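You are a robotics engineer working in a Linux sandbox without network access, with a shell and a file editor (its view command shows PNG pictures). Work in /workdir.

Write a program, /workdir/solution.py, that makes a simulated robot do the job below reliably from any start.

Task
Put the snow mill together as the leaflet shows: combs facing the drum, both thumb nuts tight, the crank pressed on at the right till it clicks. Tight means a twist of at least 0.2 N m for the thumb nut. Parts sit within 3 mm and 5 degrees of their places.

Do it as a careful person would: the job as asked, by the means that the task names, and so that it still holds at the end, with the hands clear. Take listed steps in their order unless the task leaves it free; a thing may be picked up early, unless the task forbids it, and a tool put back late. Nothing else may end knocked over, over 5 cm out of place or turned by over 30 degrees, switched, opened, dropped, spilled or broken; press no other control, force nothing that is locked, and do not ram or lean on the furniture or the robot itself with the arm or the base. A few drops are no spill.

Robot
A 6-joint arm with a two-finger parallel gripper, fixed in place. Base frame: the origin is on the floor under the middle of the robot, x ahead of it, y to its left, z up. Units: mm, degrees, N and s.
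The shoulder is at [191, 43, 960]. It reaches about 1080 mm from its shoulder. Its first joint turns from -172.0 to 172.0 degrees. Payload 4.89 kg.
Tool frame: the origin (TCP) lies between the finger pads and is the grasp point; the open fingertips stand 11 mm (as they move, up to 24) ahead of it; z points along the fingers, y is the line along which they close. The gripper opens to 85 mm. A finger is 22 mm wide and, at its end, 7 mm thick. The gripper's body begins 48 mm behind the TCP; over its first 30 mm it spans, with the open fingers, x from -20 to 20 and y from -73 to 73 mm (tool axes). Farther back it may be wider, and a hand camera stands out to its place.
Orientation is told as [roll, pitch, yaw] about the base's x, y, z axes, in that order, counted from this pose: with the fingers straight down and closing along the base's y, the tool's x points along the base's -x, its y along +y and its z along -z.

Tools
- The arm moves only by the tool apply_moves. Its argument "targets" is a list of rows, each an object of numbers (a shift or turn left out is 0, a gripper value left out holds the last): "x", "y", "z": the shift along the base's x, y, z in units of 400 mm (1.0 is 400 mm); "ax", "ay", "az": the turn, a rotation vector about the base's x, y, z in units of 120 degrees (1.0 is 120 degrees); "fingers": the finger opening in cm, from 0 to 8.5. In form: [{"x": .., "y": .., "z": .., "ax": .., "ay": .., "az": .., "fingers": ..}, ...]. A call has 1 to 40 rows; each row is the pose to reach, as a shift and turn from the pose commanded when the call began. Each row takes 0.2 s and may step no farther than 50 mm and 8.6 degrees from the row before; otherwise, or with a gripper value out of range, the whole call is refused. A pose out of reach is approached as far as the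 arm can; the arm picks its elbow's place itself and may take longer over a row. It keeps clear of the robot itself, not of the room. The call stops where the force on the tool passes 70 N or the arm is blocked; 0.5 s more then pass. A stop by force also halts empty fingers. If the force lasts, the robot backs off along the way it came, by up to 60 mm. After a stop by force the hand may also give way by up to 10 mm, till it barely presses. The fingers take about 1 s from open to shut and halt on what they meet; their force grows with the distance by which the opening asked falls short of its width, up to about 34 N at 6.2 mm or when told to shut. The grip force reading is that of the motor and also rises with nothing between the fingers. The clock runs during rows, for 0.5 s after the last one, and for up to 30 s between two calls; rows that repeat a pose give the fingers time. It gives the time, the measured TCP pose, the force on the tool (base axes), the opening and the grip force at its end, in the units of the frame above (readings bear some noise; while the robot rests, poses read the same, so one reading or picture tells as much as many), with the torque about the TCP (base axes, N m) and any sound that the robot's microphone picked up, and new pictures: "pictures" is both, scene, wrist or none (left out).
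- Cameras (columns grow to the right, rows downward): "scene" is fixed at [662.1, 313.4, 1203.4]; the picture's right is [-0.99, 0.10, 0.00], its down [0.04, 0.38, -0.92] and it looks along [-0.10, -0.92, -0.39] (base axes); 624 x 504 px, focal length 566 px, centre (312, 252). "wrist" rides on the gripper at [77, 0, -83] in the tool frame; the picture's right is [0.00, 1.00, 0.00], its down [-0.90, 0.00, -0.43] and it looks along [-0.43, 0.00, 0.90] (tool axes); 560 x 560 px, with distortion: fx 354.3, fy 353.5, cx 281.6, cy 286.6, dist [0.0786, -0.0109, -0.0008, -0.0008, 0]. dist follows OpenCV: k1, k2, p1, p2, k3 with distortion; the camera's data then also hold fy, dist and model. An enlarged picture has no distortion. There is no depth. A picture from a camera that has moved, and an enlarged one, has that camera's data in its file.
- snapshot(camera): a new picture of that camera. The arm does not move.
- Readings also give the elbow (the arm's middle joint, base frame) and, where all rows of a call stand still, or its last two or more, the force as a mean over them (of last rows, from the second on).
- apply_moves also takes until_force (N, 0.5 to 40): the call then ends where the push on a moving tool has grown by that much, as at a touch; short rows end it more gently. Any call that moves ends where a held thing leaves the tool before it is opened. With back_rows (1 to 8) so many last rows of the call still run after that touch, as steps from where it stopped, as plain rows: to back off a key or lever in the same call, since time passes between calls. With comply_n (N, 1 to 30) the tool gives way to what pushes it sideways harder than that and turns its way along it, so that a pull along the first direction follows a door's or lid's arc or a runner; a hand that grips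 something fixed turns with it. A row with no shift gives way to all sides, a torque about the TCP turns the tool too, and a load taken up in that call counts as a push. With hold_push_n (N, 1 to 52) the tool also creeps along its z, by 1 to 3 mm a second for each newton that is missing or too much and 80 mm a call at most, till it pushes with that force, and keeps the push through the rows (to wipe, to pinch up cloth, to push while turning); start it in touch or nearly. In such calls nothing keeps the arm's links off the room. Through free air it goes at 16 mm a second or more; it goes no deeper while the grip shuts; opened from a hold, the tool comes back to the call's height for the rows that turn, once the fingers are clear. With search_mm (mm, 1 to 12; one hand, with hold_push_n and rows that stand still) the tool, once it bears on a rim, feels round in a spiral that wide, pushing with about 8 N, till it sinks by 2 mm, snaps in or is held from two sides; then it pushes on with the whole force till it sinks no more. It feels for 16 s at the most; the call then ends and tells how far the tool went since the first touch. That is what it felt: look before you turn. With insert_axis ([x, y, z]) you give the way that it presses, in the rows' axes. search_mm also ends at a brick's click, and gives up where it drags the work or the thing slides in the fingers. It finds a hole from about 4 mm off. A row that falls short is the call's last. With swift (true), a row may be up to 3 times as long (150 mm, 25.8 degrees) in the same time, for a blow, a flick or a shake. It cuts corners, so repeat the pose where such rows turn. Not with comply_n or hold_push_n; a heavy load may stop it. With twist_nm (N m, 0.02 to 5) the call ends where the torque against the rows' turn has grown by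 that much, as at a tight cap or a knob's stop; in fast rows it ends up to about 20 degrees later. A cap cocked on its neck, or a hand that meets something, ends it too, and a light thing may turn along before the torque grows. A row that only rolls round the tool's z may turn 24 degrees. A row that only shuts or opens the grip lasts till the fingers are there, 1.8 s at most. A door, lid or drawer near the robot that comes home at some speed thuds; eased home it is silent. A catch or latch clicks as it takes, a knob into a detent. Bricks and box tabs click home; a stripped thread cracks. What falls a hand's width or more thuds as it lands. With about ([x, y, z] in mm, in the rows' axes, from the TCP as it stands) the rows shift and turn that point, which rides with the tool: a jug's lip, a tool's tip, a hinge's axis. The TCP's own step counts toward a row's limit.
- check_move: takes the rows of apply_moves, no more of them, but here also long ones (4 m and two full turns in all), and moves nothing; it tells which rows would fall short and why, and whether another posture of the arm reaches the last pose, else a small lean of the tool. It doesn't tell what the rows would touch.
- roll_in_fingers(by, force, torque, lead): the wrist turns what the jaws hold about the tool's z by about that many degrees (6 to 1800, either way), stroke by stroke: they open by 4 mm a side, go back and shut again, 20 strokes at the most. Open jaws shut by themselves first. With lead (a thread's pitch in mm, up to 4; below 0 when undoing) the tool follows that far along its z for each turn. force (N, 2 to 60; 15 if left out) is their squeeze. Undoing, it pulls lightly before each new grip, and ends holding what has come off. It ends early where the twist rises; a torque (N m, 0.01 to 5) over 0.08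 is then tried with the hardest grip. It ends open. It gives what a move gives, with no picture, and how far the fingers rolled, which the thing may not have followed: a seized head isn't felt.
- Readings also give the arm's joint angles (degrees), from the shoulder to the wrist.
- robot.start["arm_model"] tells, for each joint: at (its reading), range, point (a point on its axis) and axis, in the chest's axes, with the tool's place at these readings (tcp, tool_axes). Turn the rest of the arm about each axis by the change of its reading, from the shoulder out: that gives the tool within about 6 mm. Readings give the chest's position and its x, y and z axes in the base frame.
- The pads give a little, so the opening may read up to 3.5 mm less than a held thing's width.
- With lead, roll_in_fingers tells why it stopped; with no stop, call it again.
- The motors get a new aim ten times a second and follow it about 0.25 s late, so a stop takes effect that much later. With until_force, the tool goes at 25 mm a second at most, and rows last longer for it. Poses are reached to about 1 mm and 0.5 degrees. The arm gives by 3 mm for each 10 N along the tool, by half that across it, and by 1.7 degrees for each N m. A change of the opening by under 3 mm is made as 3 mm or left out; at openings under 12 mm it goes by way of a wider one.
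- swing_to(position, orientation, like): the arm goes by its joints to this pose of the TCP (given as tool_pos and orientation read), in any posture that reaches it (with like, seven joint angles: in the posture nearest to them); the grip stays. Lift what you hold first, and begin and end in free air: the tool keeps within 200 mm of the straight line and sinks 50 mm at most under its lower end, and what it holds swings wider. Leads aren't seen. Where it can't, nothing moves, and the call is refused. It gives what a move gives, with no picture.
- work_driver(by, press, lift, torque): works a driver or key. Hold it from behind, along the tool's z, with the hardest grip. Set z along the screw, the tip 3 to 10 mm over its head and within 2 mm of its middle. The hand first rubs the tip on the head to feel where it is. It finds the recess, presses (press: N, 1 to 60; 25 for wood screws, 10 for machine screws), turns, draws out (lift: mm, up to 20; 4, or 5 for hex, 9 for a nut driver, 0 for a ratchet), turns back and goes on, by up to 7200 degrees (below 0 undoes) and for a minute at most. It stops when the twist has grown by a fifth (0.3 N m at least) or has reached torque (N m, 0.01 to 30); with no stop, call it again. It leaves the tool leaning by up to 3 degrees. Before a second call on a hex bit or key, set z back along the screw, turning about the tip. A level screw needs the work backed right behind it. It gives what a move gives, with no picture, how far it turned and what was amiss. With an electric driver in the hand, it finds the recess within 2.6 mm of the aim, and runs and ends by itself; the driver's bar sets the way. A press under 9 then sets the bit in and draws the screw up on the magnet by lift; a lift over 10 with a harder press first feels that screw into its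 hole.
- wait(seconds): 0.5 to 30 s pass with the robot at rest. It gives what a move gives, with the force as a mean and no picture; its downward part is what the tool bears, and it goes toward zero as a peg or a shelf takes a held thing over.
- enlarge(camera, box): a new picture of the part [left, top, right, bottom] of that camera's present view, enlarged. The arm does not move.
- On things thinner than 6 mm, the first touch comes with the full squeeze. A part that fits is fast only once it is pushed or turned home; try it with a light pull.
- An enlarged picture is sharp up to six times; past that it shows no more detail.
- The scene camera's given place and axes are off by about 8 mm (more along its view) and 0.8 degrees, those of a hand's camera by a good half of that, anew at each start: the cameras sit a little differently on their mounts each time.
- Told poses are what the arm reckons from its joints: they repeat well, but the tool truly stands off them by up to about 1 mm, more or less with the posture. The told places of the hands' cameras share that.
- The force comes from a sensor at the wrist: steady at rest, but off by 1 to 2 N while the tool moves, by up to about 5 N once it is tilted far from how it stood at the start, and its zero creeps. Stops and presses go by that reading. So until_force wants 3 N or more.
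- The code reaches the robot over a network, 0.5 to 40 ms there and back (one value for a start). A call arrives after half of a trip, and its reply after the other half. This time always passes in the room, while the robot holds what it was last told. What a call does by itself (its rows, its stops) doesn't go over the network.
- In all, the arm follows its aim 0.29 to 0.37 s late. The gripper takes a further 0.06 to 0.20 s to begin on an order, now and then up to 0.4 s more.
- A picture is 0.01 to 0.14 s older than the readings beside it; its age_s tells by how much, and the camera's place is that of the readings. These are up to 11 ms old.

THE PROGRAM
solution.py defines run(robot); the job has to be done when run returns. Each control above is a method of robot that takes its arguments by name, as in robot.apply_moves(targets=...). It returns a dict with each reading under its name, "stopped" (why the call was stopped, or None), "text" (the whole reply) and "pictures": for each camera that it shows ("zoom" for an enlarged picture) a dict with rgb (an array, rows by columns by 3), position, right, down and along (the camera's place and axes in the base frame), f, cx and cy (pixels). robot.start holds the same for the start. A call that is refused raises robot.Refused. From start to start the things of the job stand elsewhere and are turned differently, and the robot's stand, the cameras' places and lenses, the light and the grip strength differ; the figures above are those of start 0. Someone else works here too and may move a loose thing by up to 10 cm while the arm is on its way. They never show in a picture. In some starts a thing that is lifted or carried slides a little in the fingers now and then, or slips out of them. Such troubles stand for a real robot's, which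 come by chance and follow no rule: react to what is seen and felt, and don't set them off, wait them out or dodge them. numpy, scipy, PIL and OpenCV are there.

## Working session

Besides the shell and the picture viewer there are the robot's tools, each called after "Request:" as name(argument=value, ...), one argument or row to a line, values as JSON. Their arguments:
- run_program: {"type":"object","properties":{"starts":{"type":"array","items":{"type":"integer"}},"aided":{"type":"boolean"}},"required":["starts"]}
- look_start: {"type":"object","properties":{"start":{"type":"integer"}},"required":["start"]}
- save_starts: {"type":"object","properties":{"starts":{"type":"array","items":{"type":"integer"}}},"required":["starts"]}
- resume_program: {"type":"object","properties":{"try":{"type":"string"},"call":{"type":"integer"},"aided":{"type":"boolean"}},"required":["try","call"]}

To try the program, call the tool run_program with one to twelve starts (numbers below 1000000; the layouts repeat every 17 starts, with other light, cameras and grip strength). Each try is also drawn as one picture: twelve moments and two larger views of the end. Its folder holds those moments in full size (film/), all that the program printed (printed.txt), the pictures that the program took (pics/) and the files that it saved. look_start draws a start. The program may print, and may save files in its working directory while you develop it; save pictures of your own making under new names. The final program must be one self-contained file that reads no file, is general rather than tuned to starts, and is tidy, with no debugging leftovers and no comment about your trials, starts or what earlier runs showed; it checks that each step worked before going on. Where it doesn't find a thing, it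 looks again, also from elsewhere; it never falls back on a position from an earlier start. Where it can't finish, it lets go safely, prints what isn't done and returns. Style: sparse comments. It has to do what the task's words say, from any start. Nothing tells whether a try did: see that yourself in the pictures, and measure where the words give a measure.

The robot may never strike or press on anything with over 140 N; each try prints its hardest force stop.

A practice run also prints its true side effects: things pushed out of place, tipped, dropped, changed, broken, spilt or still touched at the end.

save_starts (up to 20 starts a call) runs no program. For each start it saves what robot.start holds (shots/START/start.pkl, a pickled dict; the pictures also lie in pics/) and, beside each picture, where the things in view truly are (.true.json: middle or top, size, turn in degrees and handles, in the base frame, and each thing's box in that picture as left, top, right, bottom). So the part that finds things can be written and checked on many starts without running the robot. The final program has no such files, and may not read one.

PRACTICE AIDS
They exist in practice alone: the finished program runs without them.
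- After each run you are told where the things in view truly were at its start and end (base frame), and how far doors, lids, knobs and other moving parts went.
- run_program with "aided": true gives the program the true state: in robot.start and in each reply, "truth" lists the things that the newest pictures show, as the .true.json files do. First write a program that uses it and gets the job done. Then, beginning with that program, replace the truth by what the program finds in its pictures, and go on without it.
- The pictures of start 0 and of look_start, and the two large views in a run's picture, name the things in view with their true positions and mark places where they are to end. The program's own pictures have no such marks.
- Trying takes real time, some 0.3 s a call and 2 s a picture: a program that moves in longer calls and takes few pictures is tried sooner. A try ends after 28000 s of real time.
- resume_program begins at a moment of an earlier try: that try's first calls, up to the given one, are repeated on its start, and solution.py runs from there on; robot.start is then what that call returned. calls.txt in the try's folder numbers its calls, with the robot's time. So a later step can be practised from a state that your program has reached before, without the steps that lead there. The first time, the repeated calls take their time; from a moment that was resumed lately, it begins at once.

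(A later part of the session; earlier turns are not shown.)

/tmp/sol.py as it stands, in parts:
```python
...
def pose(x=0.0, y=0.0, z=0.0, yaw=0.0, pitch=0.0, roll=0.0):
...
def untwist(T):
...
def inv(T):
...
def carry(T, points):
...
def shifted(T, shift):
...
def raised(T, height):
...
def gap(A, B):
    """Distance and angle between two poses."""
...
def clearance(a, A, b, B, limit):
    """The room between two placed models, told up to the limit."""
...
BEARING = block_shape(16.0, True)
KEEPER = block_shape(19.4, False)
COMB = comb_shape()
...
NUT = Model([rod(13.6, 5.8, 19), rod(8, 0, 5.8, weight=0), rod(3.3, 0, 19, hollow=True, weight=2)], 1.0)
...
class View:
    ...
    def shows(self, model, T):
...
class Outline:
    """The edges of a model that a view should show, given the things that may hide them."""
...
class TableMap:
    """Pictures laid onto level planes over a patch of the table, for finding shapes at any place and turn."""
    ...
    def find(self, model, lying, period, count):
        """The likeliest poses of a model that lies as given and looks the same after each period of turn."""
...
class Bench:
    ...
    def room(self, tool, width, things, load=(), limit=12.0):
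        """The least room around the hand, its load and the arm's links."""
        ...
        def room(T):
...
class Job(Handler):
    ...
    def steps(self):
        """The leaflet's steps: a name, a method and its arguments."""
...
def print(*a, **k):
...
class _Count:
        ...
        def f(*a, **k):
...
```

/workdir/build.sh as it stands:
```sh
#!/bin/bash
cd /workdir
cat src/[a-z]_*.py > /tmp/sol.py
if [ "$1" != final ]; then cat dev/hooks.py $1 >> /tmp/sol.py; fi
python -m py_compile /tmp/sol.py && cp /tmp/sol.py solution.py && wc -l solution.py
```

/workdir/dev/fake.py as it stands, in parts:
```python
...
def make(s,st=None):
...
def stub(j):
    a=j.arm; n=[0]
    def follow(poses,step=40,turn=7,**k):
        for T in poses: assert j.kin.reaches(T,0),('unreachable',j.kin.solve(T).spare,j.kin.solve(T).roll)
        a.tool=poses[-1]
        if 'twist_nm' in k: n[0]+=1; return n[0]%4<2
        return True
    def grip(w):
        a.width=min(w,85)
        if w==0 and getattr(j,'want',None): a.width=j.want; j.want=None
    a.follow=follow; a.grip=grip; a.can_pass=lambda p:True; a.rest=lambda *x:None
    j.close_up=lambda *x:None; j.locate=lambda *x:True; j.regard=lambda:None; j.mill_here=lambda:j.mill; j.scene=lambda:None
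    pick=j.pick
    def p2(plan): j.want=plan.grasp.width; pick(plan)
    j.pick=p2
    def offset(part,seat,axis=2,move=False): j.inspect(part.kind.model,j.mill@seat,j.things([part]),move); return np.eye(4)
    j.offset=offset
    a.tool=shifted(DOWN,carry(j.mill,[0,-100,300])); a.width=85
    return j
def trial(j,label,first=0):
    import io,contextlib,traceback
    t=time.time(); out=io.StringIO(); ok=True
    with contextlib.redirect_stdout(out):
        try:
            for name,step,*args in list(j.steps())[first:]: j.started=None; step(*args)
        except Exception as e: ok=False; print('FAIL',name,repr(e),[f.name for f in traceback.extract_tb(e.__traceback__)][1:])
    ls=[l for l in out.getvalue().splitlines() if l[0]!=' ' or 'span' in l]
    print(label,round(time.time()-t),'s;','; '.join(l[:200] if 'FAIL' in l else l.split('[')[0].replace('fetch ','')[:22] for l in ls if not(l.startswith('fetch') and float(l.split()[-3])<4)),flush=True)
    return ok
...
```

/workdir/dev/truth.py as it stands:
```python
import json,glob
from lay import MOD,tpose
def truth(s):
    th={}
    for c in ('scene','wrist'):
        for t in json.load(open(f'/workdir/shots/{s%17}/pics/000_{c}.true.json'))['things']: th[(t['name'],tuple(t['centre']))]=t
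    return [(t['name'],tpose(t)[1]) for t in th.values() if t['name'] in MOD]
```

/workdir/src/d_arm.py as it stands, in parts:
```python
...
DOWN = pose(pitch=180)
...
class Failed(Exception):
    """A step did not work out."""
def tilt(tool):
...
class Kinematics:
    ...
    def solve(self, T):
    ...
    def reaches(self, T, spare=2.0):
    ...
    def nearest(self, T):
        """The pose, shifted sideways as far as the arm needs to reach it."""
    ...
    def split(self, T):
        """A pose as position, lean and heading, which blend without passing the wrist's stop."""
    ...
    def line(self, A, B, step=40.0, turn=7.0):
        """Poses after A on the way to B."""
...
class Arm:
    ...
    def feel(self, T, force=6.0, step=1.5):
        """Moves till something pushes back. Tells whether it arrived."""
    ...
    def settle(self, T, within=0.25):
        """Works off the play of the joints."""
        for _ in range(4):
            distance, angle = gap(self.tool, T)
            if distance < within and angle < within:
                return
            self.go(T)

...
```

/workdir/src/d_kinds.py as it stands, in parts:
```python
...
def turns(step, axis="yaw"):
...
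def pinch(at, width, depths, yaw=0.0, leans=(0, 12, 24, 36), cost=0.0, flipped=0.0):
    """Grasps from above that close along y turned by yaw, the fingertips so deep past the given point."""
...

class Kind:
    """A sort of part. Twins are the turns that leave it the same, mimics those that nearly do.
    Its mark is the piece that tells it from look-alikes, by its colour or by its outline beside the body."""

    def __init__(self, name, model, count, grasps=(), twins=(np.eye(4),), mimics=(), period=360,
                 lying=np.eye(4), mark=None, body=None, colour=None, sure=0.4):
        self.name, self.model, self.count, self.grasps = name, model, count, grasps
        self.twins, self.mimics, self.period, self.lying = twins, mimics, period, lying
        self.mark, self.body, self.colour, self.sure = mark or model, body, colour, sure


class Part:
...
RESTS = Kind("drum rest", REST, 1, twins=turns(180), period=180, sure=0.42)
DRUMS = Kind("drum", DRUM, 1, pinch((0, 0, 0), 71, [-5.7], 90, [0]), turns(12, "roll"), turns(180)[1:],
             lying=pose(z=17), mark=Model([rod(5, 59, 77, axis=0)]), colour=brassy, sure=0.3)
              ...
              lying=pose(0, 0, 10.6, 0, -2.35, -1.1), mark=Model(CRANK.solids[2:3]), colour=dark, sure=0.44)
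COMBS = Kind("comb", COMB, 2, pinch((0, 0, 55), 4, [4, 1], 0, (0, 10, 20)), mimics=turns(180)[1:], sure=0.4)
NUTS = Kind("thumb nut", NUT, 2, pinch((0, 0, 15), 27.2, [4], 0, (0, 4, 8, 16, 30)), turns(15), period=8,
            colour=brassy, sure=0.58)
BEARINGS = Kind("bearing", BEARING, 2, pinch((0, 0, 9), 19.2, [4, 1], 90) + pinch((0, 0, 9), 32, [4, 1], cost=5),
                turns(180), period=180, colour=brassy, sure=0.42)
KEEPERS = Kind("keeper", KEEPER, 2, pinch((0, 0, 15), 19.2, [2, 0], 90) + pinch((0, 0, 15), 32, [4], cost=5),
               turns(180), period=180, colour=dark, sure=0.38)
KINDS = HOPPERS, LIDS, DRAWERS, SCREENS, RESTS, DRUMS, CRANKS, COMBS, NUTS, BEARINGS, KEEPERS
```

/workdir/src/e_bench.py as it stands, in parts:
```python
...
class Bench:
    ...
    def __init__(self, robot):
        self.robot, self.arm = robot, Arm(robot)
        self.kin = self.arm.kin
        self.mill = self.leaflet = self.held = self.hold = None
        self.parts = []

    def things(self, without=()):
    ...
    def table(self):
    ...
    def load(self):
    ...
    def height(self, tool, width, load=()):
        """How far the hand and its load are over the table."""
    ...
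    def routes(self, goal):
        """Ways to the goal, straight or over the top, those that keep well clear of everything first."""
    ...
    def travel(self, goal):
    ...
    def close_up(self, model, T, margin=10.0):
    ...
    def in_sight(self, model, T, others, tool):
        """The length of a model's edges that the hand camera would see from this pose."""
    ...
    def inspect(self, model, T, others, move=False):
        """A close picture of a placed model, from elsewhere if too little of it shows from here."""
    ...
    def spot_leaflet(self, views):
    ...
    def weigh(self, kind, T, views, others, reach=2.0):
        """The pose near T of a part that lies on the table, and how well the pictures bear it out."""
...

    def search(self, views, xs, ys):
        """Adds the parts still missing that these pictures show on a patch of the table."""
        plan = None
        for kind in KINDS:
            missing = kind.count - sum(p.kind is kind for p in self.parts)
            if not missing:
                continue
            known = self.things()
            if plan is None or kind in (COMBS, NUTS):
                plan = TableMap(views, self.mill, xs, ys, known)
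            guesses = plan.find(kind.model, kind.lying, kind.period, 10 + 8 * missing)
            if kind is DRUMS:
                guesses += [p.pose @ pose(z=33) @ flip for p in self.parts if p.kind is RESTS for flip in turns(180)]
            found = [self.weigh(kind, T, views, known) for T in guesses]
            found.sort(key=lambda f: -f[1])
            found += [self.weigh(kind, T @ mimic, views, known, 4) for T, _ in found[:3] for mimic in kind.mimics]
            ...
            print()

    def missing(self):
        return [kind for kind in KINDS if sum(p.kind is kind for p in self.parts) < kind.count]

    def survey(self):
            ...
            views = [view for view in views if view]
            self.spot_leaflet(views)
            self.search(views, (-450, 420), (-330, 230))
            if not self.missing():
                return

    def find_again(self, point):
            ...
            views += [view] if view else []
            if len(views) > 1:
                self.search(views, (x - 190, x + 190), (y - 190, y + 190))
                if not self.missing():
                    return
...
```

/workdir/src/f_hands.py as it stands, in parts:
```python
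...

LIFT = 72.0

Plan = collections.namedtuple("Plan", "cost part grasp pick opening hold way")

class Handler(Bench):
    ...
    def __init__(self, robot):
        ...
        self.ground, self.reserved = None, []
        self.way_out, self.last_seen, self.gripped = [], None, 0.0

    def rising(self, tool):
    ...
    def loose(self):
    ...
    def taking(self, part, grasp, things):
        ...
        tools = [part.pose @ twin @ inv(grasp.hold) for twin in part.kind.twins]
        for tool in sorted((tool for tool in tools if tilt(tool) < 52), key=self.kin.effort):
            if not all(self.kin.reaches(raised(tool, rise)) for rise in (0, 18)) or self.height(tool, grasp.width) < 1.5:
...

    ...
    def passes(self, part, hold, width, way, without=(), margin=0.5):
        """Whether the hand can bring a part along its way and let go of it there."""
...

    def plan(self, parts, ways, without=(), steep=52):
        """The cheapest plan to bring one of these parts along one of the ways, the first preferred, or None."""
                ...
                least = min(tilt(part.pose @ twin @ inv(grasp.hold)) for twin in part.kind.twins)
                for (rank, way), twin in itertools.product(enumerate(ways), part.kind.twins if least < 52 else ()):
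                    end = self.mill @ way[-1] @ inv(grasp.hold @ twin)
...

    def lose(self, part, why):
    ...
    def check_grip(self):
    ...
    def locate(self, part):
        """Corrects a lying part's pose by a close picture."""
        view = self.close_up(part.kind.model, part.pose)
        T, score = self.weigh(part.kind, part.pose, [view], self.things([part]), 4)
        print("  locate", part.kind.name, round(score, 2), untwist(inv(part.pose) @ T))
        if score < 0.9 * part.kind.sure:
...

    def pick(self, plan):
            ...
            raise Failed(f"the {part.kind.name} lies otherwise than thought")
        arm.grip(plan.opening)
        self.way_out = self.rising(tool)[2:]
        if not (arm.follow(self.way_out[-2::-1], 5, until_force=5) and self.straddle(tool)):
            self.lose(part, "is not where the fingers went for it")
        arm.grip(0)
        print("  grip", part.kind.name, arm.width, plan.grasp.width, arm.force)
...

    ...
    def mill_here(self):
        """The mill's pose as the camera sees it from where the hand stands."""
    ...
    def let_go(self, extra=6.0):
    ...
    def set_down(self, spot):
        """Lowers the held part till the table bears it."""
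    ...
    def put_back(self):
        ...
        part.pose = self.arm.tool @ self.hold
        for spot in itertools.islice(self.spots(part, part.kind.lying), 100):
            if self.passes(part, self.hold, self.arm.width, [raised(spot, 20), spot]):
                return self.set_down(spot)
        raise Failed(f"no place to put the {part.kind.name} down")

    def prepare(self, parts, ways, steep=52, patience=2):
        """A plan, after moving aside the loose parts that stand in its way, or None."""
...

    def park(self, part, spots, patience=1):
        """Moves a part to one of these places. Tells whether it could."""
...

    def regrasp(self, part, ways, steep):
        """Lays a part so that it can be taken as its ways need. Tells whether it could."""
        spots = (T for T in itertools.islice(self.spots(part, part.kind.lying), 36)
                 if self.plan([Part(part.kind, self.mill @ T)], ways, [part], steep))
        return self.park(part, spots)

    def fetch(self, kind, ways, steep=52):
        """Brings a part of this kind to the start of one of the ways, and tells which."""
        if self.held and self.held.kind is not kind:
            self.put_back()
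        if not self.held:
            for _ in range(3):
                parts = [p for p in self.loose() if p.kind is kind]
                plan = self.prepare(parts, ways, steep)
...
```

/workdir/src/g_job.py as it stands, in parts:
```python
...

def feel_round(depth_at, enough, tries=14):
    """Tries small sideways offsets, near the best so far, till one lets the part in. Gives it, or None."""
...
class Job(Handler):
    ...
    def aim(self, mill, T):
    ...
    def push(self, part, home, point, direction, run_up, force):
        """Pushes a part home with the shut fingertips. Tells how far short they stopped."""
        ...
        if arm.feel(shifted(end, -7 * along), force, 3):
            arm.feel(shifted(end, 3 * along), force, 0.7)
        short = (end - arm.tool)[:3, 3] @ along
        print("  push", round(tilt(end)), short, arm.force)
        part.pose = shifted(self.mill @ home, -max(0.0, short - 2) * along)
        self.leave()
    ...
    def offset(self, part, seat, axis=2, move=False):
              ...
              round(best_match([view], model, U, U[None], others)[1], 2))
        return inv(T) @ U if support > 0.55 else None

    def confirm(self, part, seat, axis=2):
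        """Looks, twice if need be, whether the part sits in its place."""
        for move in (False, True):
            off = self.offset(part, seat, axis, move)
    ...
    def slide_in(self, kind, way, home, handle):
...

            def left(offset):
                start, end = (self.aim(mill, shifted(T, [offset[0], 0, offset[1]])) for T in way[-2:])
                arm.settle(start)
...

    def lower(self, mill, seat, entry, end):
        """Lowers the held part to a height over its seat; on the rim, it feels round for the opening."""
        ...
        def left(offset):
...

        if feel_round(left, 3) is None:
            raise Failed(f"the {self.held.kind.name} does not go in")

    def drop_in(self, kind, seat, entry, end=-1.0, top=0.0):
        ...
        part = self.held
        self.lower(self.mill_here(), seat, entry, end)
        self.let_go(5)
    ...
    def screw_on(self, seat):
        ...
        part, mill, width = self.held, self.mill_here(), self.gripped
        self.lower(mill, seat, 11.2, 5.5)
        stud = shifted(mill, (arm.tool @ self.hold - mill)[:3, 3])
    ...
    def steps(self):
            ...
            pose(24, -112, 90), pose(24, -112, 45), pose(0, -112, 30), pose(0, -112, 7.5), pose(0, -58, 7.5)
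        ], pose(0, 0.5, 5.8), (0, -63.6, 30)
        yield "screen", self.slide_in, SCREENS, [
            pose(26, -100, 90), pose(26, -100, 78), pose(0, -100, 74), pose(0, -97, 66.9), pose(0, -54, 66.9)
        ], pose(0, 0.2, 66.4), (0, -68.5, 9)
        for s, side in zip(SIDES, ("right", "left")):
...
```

```bash
cd /workdir && python - <<'EOF'
def edit(p, *pairs):
    s=open(p).read()
    for a,b in pairs:
        assert s.count(a)==1,(p,a,s.count(a)); s=s.replace(a,b)
    open(p,'w').write(s)
def between(p,a,b,new):
    s=open(p).read(); i=s.index(a); j=s.index(b,i); open(p,'w').write(s[:i]+new+s[j:])
open('dev/ed.py','w').write('''def edit(p, *pairs):
    p='/workdir/src/'+p; s=open(p).read()
    for a,b in pairs:
        assert s.count(a)==1,(p,a,s.count(a)); s=s.replace(a,b)
    open(p,'w').write(s)
def between(p,a,b,new):
    p='/workdir/src/'+p; s=open(p).read(); i=s.index(a); j=s.index(b,i) if b else len(s); open(p,'w').write(s[:i]+new+s[j:])
''')
EOF
cd dev && python - <<'EOF'
from ed import *
edit('d_kinds.py',
('''class Kind:
    """A sort of part. Twins are the turns that leave it the same, mimics those that nearly do.
''','''def resting(model, *attitudes):
    """The poses of a model that lies on the table at each (pitch, roll)."""
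    poses = [pose(pitch=pitch, roll=roll) for pitch, roll in attitudes]
    return [raised(T, -carry(T, model.corners)[:, 2].min()) for T in poses]


def block_grasps(middle):
    """Slanting grasps that turn a bearing or a keeper over."""
    return [g for width, yaw in ((19.2, 90), (32, 0)) for g in pinch((0, 0, middle), width, [3, 0], yaw, (45, 135), 9)]


class Kind:
    """A sort of part. Twins are the turns that leave it the same, mimics those that nearly do.
    Fallen are the other ways it can lie, the first being the one to turn it over by.
'''),
("lying=np.eye(4), mark=None,","lying=np.eye(4), fallen=(), mark=None,"),
("self.twins, self.mimics, self.period, self.lying = twins, mimics, period, lying\n","self.twins, self.mimics, self.period = twins, mimics, period\n        self.lying, self.fallen = lying, fallen\n"),
)
between('d_kinds.py','COMBS = Kind','KINDS =','''COMBS = Kind("comb", COMB, 2,
             pinch((0, 0, 55), 4, [4, 1], 0, (0, 10, 20))
             + pinch((0, 10.5, 14), 46, [0], 90, [45], 9) + pinch((0, 0, 18), 79, [4], 90, (45, 55), 9),
             mimics=turns(180)[1:], fallen=resting(COMB, (0, 90), (0, -110.6), (0, -90)), sure=0.4)
NUTS = Kind("thumb nut", NUT, 2,
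            pinch((0, 0, 15), 27.2, [4], 0, (0, 4, 8, 16, 30)) + pinch((0, 0, 12.4), 27.2, [4, -1], 0, (45, 135), 9),
            turns(15), period=8, fallen=[pose(z=12.6, roll=90), pose(z=19, roll=180)], colour=brassy, sure=0.58)
BEARINGS = Kind("bearing", BEARING, 2,
                pinch((0, 0, 9), 19.2, [4, 1], 90) + pinch((0, 0, 9), 32, [4, 1], cost=5) + block_grasps(8),
                turns(180), period=180, fallen=resting(BEARING, (90, 0), (0, 90), (0, 180)), colour=brassy, sure=0.42)
KEEPERS = Kind("keeper", KEEPER, 2,
               pinch((0, 0, 15), 19.2, [2, 0], 90) + pinch((0, 0, 15), 32, [4], cost=5) + block_grasps(9.7),
               turns(180), period=180, fallen=resting(KEEPER, (90, 0), (0, 90), (0, 180)), colour=dark, sure=0.38)
''')
between('e_bench.py','    def search(self','    def missing','''    def review(self, views):
        """Forgets the loose parts that these pictures no longer show in their places."""
        for part in [p for p in self.parts if not p.seated]:
            model, others = part.kind.model, self.things([part])
            if sum(self.in_sight(model, part.pose, others, view) for view in views) > 0.3 * model.weights.sum():
                T, score = self.weigh(part.kind, part.pose, views, others)
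                print("  review", part.kind.name, round(score, 2), untwist(inv(part.pose) @ T))
                part.pose = T
                if score < 0.85 * part.kind.sure:
                    self.parts.remove(part)

    def search(self, views, xs, ys):
        """Adds the parts still missing that these pictures show on a patch of the table."""
        plan = None
        for kind in KINDS:
            missing = kind.count - sum(p.kind is kind for p in self.parts)
            if not missing:
                continue
            known = self.things()
            if plan is None or kind in (COMBS, NUTS):
                plan = TableMap(views, self.mill, xs, ys, known)
            guesses = plan.find(kind.model, kind.lying, kind.period, 10 + 8 * missing)
            if kind is DRUMS:
                guesses += [p.pose @ pose(z=33) @ flip for p in self.parts if p.kind is RESTS for flip in turns(180)]
            for lying in kind.fallen if self.last_seen is not None else ():
                guesses += plan.find(kind.model, lying, 360, 10)
            found = [self.weigh(kind, T, views, known) for T in guesses]
            found.sort(key=lambda f: -f[1])
            found += [self.weigh(kind, T @ mimic, views, known, 4) for T, _ in found[:3] for mimic in kind.mimics
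                      if T[2, 2] > 0.9]
            found.sort(key=lambda f: -f[1])
            print("  search", kind.name, np.array([f[1] for f in found[:5]]), np.array([f[0][2, 2] for f in found[:5]]), end=" ")
            for T, score in found:
                if score > kind.sure and missing and all(clearance(kind.model, T, *o, 0) > -2.5 for o in self.things()):
                    self.parts.append(Part(kind, T))
                    missing -= 1
                    print("%.2f" % score, carry(inv(self.mill) @ T, kind.model.middle)[:2].round(), end=" ")
            print()

''')
edit('e_bench.py',
("self.mill = self.leaflet = self.held = self.hold = None","self.mill = self.leaflet = self.held = self.hold = self.last_seen = None"),
('''            self.spot_leaflet(views)
            self.search(''','''            self.spot_leaflet(views)
            self.review(views)
            self.search('''),
('''            if len(views) > 1:
''','''            if len(views) > 1:
                self.review(views)
'''),
("sum(self.in_sight(model, part.pose, others, view) for view in views)","sum(Outline(view, model, part.pose, others).weights.sum() for view in views)"),
)
edit('f_hands.py',
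("LIFT = 72.0\n","LIFT = 72.0\nSTEEP = 58.0\n"),
("self.way_out, self.last_seen, self.gripped = [], None, 0.0","self.way_out, self.gripped = [], 0.0"),
("if tilt(tool) < 52)","if tilt(tool) < STEEP)"),
("without=(), steep=52)","without=(), steep=STEEP)"),
("if least < 52 else","if least < STEEP else"),
("steep=52, patience=2","steep=STEEP, patience=2"),
("ways, steep=52):","ways, steep=STEEP):"),
('''        view = self.close_up(part.kind.model, part.pose)
        T, score = self.weigh(part.kind, part.pose, [view], self.things([part]), 4)
''','''        model, others = part.kind.model, self.things([part])
        seen, unhidden = (self.in_sight(model, part.pose, things, self.arm.tool) for things in (others, []))
        view = self.inspect(model, part.pose, others, seen < 0.6 * unhidden and part.pose[2, 3] < self.table() + 50)
        T, score = self.weigh(part.kind, part.pose, [view], others, 4)
'''),
('''        arm.grip(plan.opening)
        self.way_out = self.rising(tool)[2:]
''','''        arm.grip(plan.opening)
        self.way_out = self.rising(tool)[2:]
        if gap(arm.tool, self.way_out[-1])[0] > 10:
            self.travel(self.way_out[-1])
'''),
)
between('f_hands.py','    def regrasp','    def fetch','''    def regrasp(self, part, ways, steep):
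        """Lays a part so that it can be taken as its ways need, or turns it part way over. Tells whether it could."""
        spots = (T for T in itertools.islice(self.spots(part, part.kind.lying), 150)
                 if self.plan([Part(part.kind, self.mill @ T)], ways, self.loose(), steep))
        if self.park(part, spots):
            return True
        return any(self.park(part, self.spots(part, lying)) for lying in part.kind.fallen[:1] if part.pose[2, 2] < -0.7)

''')
edit('f_hands.py',
("            for _ in range(3):\n                parts","            for _ in range(4):\n                parts"),
('''        for spot in itertools.islice(self.spots(part, part.kind.lying), 100):
            if self.passes(part, self.hold, self.arm.width, [raised(spot, 20), spot]):
                return self.set_down(spot)
''','''        for lying in (part.kind.lying, *part.kind.fallen):
            for spot in itertools.islice(self.spots(part, lying), 100):
                if (tilt(self.mill @ spot @ inv(self.hold)) < STEEP + 5
                        and self.passes(part, self.hold, self.arm.width, [raised(spot, 20), spot], margin=-1)):
                    return self.set_down(spot)
'''))
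edit('g_job.py',
("def feel_round(depth_at, enough, tries=14):","def feel_round(depth_at, enough, tries=9):"),
("def lower(self, mill, seat, entry, end):","def lower(self, mill, seat, entry, end, enough):"),
("if feel_round(left, 3) is None:\n            raise Failed(f\"the {self.held","if feel_round(left, enough) is None:\n            raise Failed(f\"the {self.held"),
("self.lower(self.mill_here(), seat, entry, end)","self.lower(self.mill_here(), seat, entry, end, min(7, (entry - end) / 2))"),
("self.lower(mill, seat, 11.2, 5.5)","self.lower(mill, seat, 11.2, 5.5, 3)"),
("for move in (False, True):","for move in (False, True, True):"),
("if support > 0.55 else None","if support > 0.52 else None"),
("pose(0, -100, 74), pose(0, -97, 66.9), pose(0, -54, 66.9)\n        ], pose(0, 0.2, 66.4), (0, -68.5, 9)",
 "pose(0, -100, 74), pose(0, -97, 67.4, roll=-3), pose(0, -54, 66.9)\n        ], pose(0, 0.2, 66.4), (0, -69.1, 9)"),
("pose(0, 0.5, 5.8), (0, -63.6, 30)","pose(0, 0.5, 5.8), (0, -65.6, 30)"),
("max(0.0, short - 2) * along","max(0.0, short) * along"),
)
between('g_job.py','            def left(offset):\n                start, end','    def lower','''            for side, drop in ((0, 0), (0, 1.2), (1.2, 0.6), (-1.2, 0.6), (0, -1.2), (0, 2.4)):
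                start, end = (self.aim(mill, shifted(T, [side, 0, -drop])) for T in way[-2:])
                arm.settle(start)
                arm.feel(end, 5, 1.5)
                self.check_grip()
                print("  slid", side, drop, round(gap(arm.tool, end)[0], 1))
                if gap(arm.tool, end)[0] < 6:
                    break
            else:
                raise Failed(f"the {kind.name} does not slide in")
            self.started = self.held
            self.let_go()
        part = self.started
        for force in (7, 12):
            run_up = np.linalg.norm((self.mill @ home - part.pose)[:3, 3]) + 9
            short = self.push(part, home, handle, (0, 1, 0), run_up, force)
            if short < -2.4:
                self.started = None
                self.lose(part, "is not in the bay")
            if short < 1.5:
                part.pose, part.seated = self.mill @ home, True
                return
        self.confirm(part, home, 1)

''')
edit('g_job.py',("arm.feel(shifted(end, 3 * along), force, 0.7)","arm.feel(shifted(end, 4 * along), force, 0.7)"))
EOF
python - <<'EOF'
from common import *
S={}
for d in sorted(glob.glob('/workdir/runs/02[1-9]_start*')):
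    L=pickle.load(open(d+'/log.pkl','rb'))
    if L['states']: S[int(d.split('start')[1])%17]=L['states'][0]
pickle.dump(S,open('states.pkl','wb')); print(list(S))
EOF
sed -i 's/    j.offset=offset/    j.offset=offset\n    push=j.push\n    j.push=lambda *x: push(*x)*0/' fake.py
(python fake.py 0 1 2 3 4 5 6 7 8 > /tmp/f1.txt 2>&1 &  python fake.py 9 10 11 12 13 14 15 16 > /tmp/f2.txt 2>&1; wait); cut -c1-330 /tmp/f1.txt /tmp/f2.txt
```

```text
[1, 0, 10, 2, 3, 5, 8]
0 16 s; park comb ; park thumb nut ; park bearing ;   span 160 -150 5.4999; thumb nut 4.1 4 35.2;   span 50 -30 5.499985; FAIL crank Failed('the crank does not click') ['press_on']
1 9 s; park comb ;   span 160 -150 5.4999; thumb nut 4.9 8 35.2;   span 120 -80 5.49999; FAIL crank Failed('the crank does not click') ['press_on']
2 18 s; park thumb nut ; park thumb nut ;   span 150 -160 5.4999;   span 150 -160 5.4999; park crank ; FAIL crank Failed('the crank does not click') ['press_on']
3 5 s;   span 150 -160 5.4999;   span 150 -160 5.4999; FAIL crank Failed('the crank does not click') ['press_on']
4 7 s; park thumb nut ; drawer 7.0 0 28; keeper 4.2 12 35.2; hopper 9.3 24 85.0;   span 40 -30 5.5;   span 150 -160 5.5; FAIL crank Failed('the crank does not click') ['press_on']
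5 30 s; park thumb nut ; park comb ; park bearing ;   span 160 -150 5.4999; park thumb nut ;   span 150 -160 5.4999; FAIL crank Failed('the crank does not click') ['press_on']
6 9 s; park comb ; park thumb nut ; drawer 8.0 0 28; screen 7.8 0 27.2;   span 160 -150 5.5;   span 150 -160 5.5; FAIL crank Failed('the crank does not click') ['press_on']
7 12 s; park thumb nut ; park comb ; park thumb nut ; hopper 5.0 12 85.0;   span 150 -160 5.5;   span 150 -160 5.5; FAIL crank Failed('the crank does not click') ['press_on']
8 7 s; park bearing ; keeper 4.0 12 35.2;   span 150 -160 5.4999;   span 150 -160 5.4999; FAIL crank Failed('the crank does not click') ['press_on']
9 12 s; park thumb nut ; bearing 8.1 24 35.2; park keeper ; FAIL left keeper Failed('no clear way for the hand') ['drop_in', 'fetch', '<genexpr>', 'regrasp', 'park', 'set_down', 'travel']
10 23 s; park drawer ; park thumb nut ; park comb ;   span 150 -160 5.4999; park thumb nut ;   span 160 -150 5.4999; FAIL crank Failed('the crank does not click') ['press_on']
11 10 s; park thumb nut ; park comb ;   span 150 -160 5.5;   span 160 -150 5.5; FAIL crank Failed('the crank does not click') ['press_on']
12 13 s; park thumb nut ; park comb ; drawer 7.7 0 28; screen 8.3 0 27.2; keeper 4.1 12 35.2; park keeper ;   span 40 -50 5.5;   span 150 -160 5.5; FAIL crank Failed('the crank does not click') ['press_on']
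13 11 s; park thumb nut ; park comb ;   span 160 -150 5.5;   span 120 -100 5.5; FAIL crank Failed('the crank does not click') ['press_on']
14 9 s; park comb ; park thumb nut ; keeper 9.5 24 35.2;   span 150 -160 5.5;   span 150 -160 5.5; FAIL crank Failed('the crank does not click') ['press_on']
15 17 s; park thumb nut ; park thumb nut ; park keeper ;   span 160 -150 5.5;   span 160 -150 5.5; FAIL crank Failed('the crank does not click') ['press_on']
16 11 s; park thumb nut ; FAIL left bearing Failed('no way to bring the bearing to the mill') ['drop_in', 'fetch']
```

```bash
cd /workdir/dev && python - <<'EOF'
s=open('fake.py').read()
s=s.replace("        a.tool=poses[-1]\n","        a.tool=poses[-1]; a.sounds='snap'\n")
s=s.replace("    j.offset=offset\n","    j.offset=offset\n    class V:\n        def shows(s,*a): return False\n    j.close_up=lambda *x:V()\n")
s=s.replace("if l[0]!=' ' or 'span' in l]","if l[0]!=' ' or ('span' in l and '1' not in l[:9])]")
open('fake.py','w').write(s)
EOF
cat > t9.py <<'EOF'
from fake import *
j=stub(make(int(sys.argv[1])))
tr=j.travel
def travel(goal):
    try: tr(goal)
    except Failed:
        for T in (j.arm.tool,goal): print('POSE',untwist(inv(j.mill)@T),'tilt',tilt(T),j.kin.solve(T)[:3],j.room(T,j.arm.width,j.things(),j.load()))
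        for T in j.kin.line(raised(j.arm.tool,40),raised(goal,40),30): print(j.kin.solve(T)[:3],round(j.room(T,j.arm.width,j.things(),j.load())))
        raise
j.travel=travel
try:
    for name,step,*args in list(j.steps()): j.started=None; step(*args)
except Failed as e: print(e)
for p in j.parts: print(p.kind.name,p.seated,untwist(inv(j.mill)@p.pose).round(),j.kin.solve(shifted(DOWN,p.pose[:3,3])).spare.round())
print(untwist(inv(j.mill)@j.leaflet))
EOF
python t9.py 9 | grep -v "^  " | tail -42
```

```text
park thumb nut [-120.   20.    0.    0.    0.    0.] 0.0
fetch drawer 1.0 0 28
fetch screen 0.9 0 27.2
fetch bearing 0.1 0 35.2
fetch bearing 8.1 24 35.2
fetch comb 0.2 0 20
fetch comb 0.4 0 20
fetch drum 0.2 0 85.0
fetch keeper 0.1 0 35.2
park keeper [-140.  -60.    0.    0.    0.   90.] 19.1
POSE [  -0.29  107.14  102.56   94.71 -115.32   30.77] tilt 36.00000000000001 (np.float64(-71.28916084034623), np.float64(-12.470661870271194), array([ 24.12, 617.85, 646.95])) 3.496019904166687
POSE [-140.    -48.7   102.56  106.65 -106.65   34.65] tilt 36.00000000000001 (np.float64(-64.24798194021884), np.float64(-15.952742761806956), array([211.44, 430.53, 552.11])) 12.0
(np.float64(-70.4885761954962), np.float64(-13.15018171288926), array([ 44.03, 597.93, 632.8 ])) 12
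(np.float64(-69.63037704215972), np.float64(-13.778859745373717), array([ 71.4 , 570.56, 617.37])) -6
(np.float64(-68.70880732717688), np.float64(-14.351352425879002), array([ 98.37, 543.59, 602.83])) -6
(np.float64(-67.7174241814771), np.float64(-14.861772192054481), array([124.9 , 517.07, 589.21])) 3
(np.float64(-66.6490187117623), np.float64(-15.303646338355666), array([150.93, 491.03, 576.54])) 12
(np.float64(-65.49553371227289), np.float64(-15.669882035575757), array([176.42, 465.55, 564.89])) 12
(np.float64(-64.24798194021884), np.float64(-15.95274276180698), array([201.3 , 440.67, 554.3 ])) 12
no clear way for the hand
screen True [ 0.  0. 66.  0.  0.  0.] [292. 350. 329.]
drawer True [0. 0. 6. 0. 0. 0.] [298. 344. 328.]
bearing True [-46.  -0.  85.   0.   0.   0.] [304. 337. 357.]
keeper True [ 46.  -0. 101.   0.   0.   0.] [266. 376. 305.]
comb True [  0. -31.  78.   0.   0.   0.] [319. 323. 290.]
bearing True [46. -0. 85.  0.  0.  0.] [270. 372. 304.]
keeper False [  -2.   96.    0.   -0.   -0. -101.] [208. 434. 451.]
comb True [  0.  31.  78.   0.   0. 180.] [261. 381. 368.]
drum True [  0.  -0. 100.   0.   0.   0.] [285. 357. 330.]
hopper False [205.  88.   0.   0.   0.   4.] [122. 520. 341.]
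lid False [277. -92.   0.   0.   0.  18.] [216. 426. 105.]
thumb nut False [-120.   20.    0.    0.    0.    0.] [314. 328. 432.]
thumb nut False [149. -55.   0.   0.   0.   9.] [274. 368. 190.]
crank False [ 107. -106.   11.   -3.   -1.  -88.] [341. 301. 148.]
drum rest False [ 163. -210.    0.    0.    0.   -1.] [384. 258.  14.]
[  0. 209.   0.   0.   0.   0.]
```

```bash
cd /workdir/dev && python - <<'EOF'
from ed import *
between('e_bench.py','    def routes(self','    def travel','''    def routes(self, goal):
        """Ways to the goal, straight, over the top or round about, those that keep well clear of everything first."""
        def room(T):
            return min(self.room(T, self.arm.width, things, load), self.height(T, self.arm.width, load))

        def detours():
            yield ()
            for rise in (0, 40, 80, 130, 190, 260):
                yield [shifted(T, [0, 0, max(start[2, 3], goal[2, 3]) + rise - T[2, 3]]) for T in (start, goal)]
            for shifts in np.random.default_rng(0).uniform((-140, -140, 0), (140, 140, 160), (150, 2, 3)):
                if max((spare for spare, _ in tight), default=0) < 2.5:
                    yield [self.kin.nearest(shifted(T, shift)) for T, shift in zip((start, goal), shifts)]

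        start, things, load, tight = self.arm.tool, self.things(), self.load(), []
        ends = [(T, room(T)) for T in (start, goal)]
        for between in detours():
            stops, spare = [start, *between, goal], 12.0
            legs = [[self.kin.nearest(T) for T in self.kin.line(A, B, 13, 5)]
                    for A, B in zip(stops, stops[1:]) if sum(gap(A, B)) > 0.5]
            for T in itertools.chain(*legs):
                free = room(T) if self.kin.reaches(T, 0) else 0
                if not any(free > own - 1 and np.hypot(*(T - E)[:2, 3]) < 10 and gap(T, E)[1] < 3 for E, own in ends):
                    spare = min(spare, free)
                if spare < 1.5:
                    break
            path = [T for leg in legs for T in leg[:-1][2::3] + leg[-1:]] or [goal]
            if spare > 11.9:
                yield path
            elif spare >= 1.5:
                tight.append((spare, path))
        yield from (path for _, path in sorted(tight, key=lambda t: -t[0]))

''')
EOF
python fake.py 9 3; cd ..; ./build.sh
```

```text
9 15 s; park thumb nut ; bearing 8.1 24 35.2; park keeper 
3 5 s; 
1775 solution.py
```

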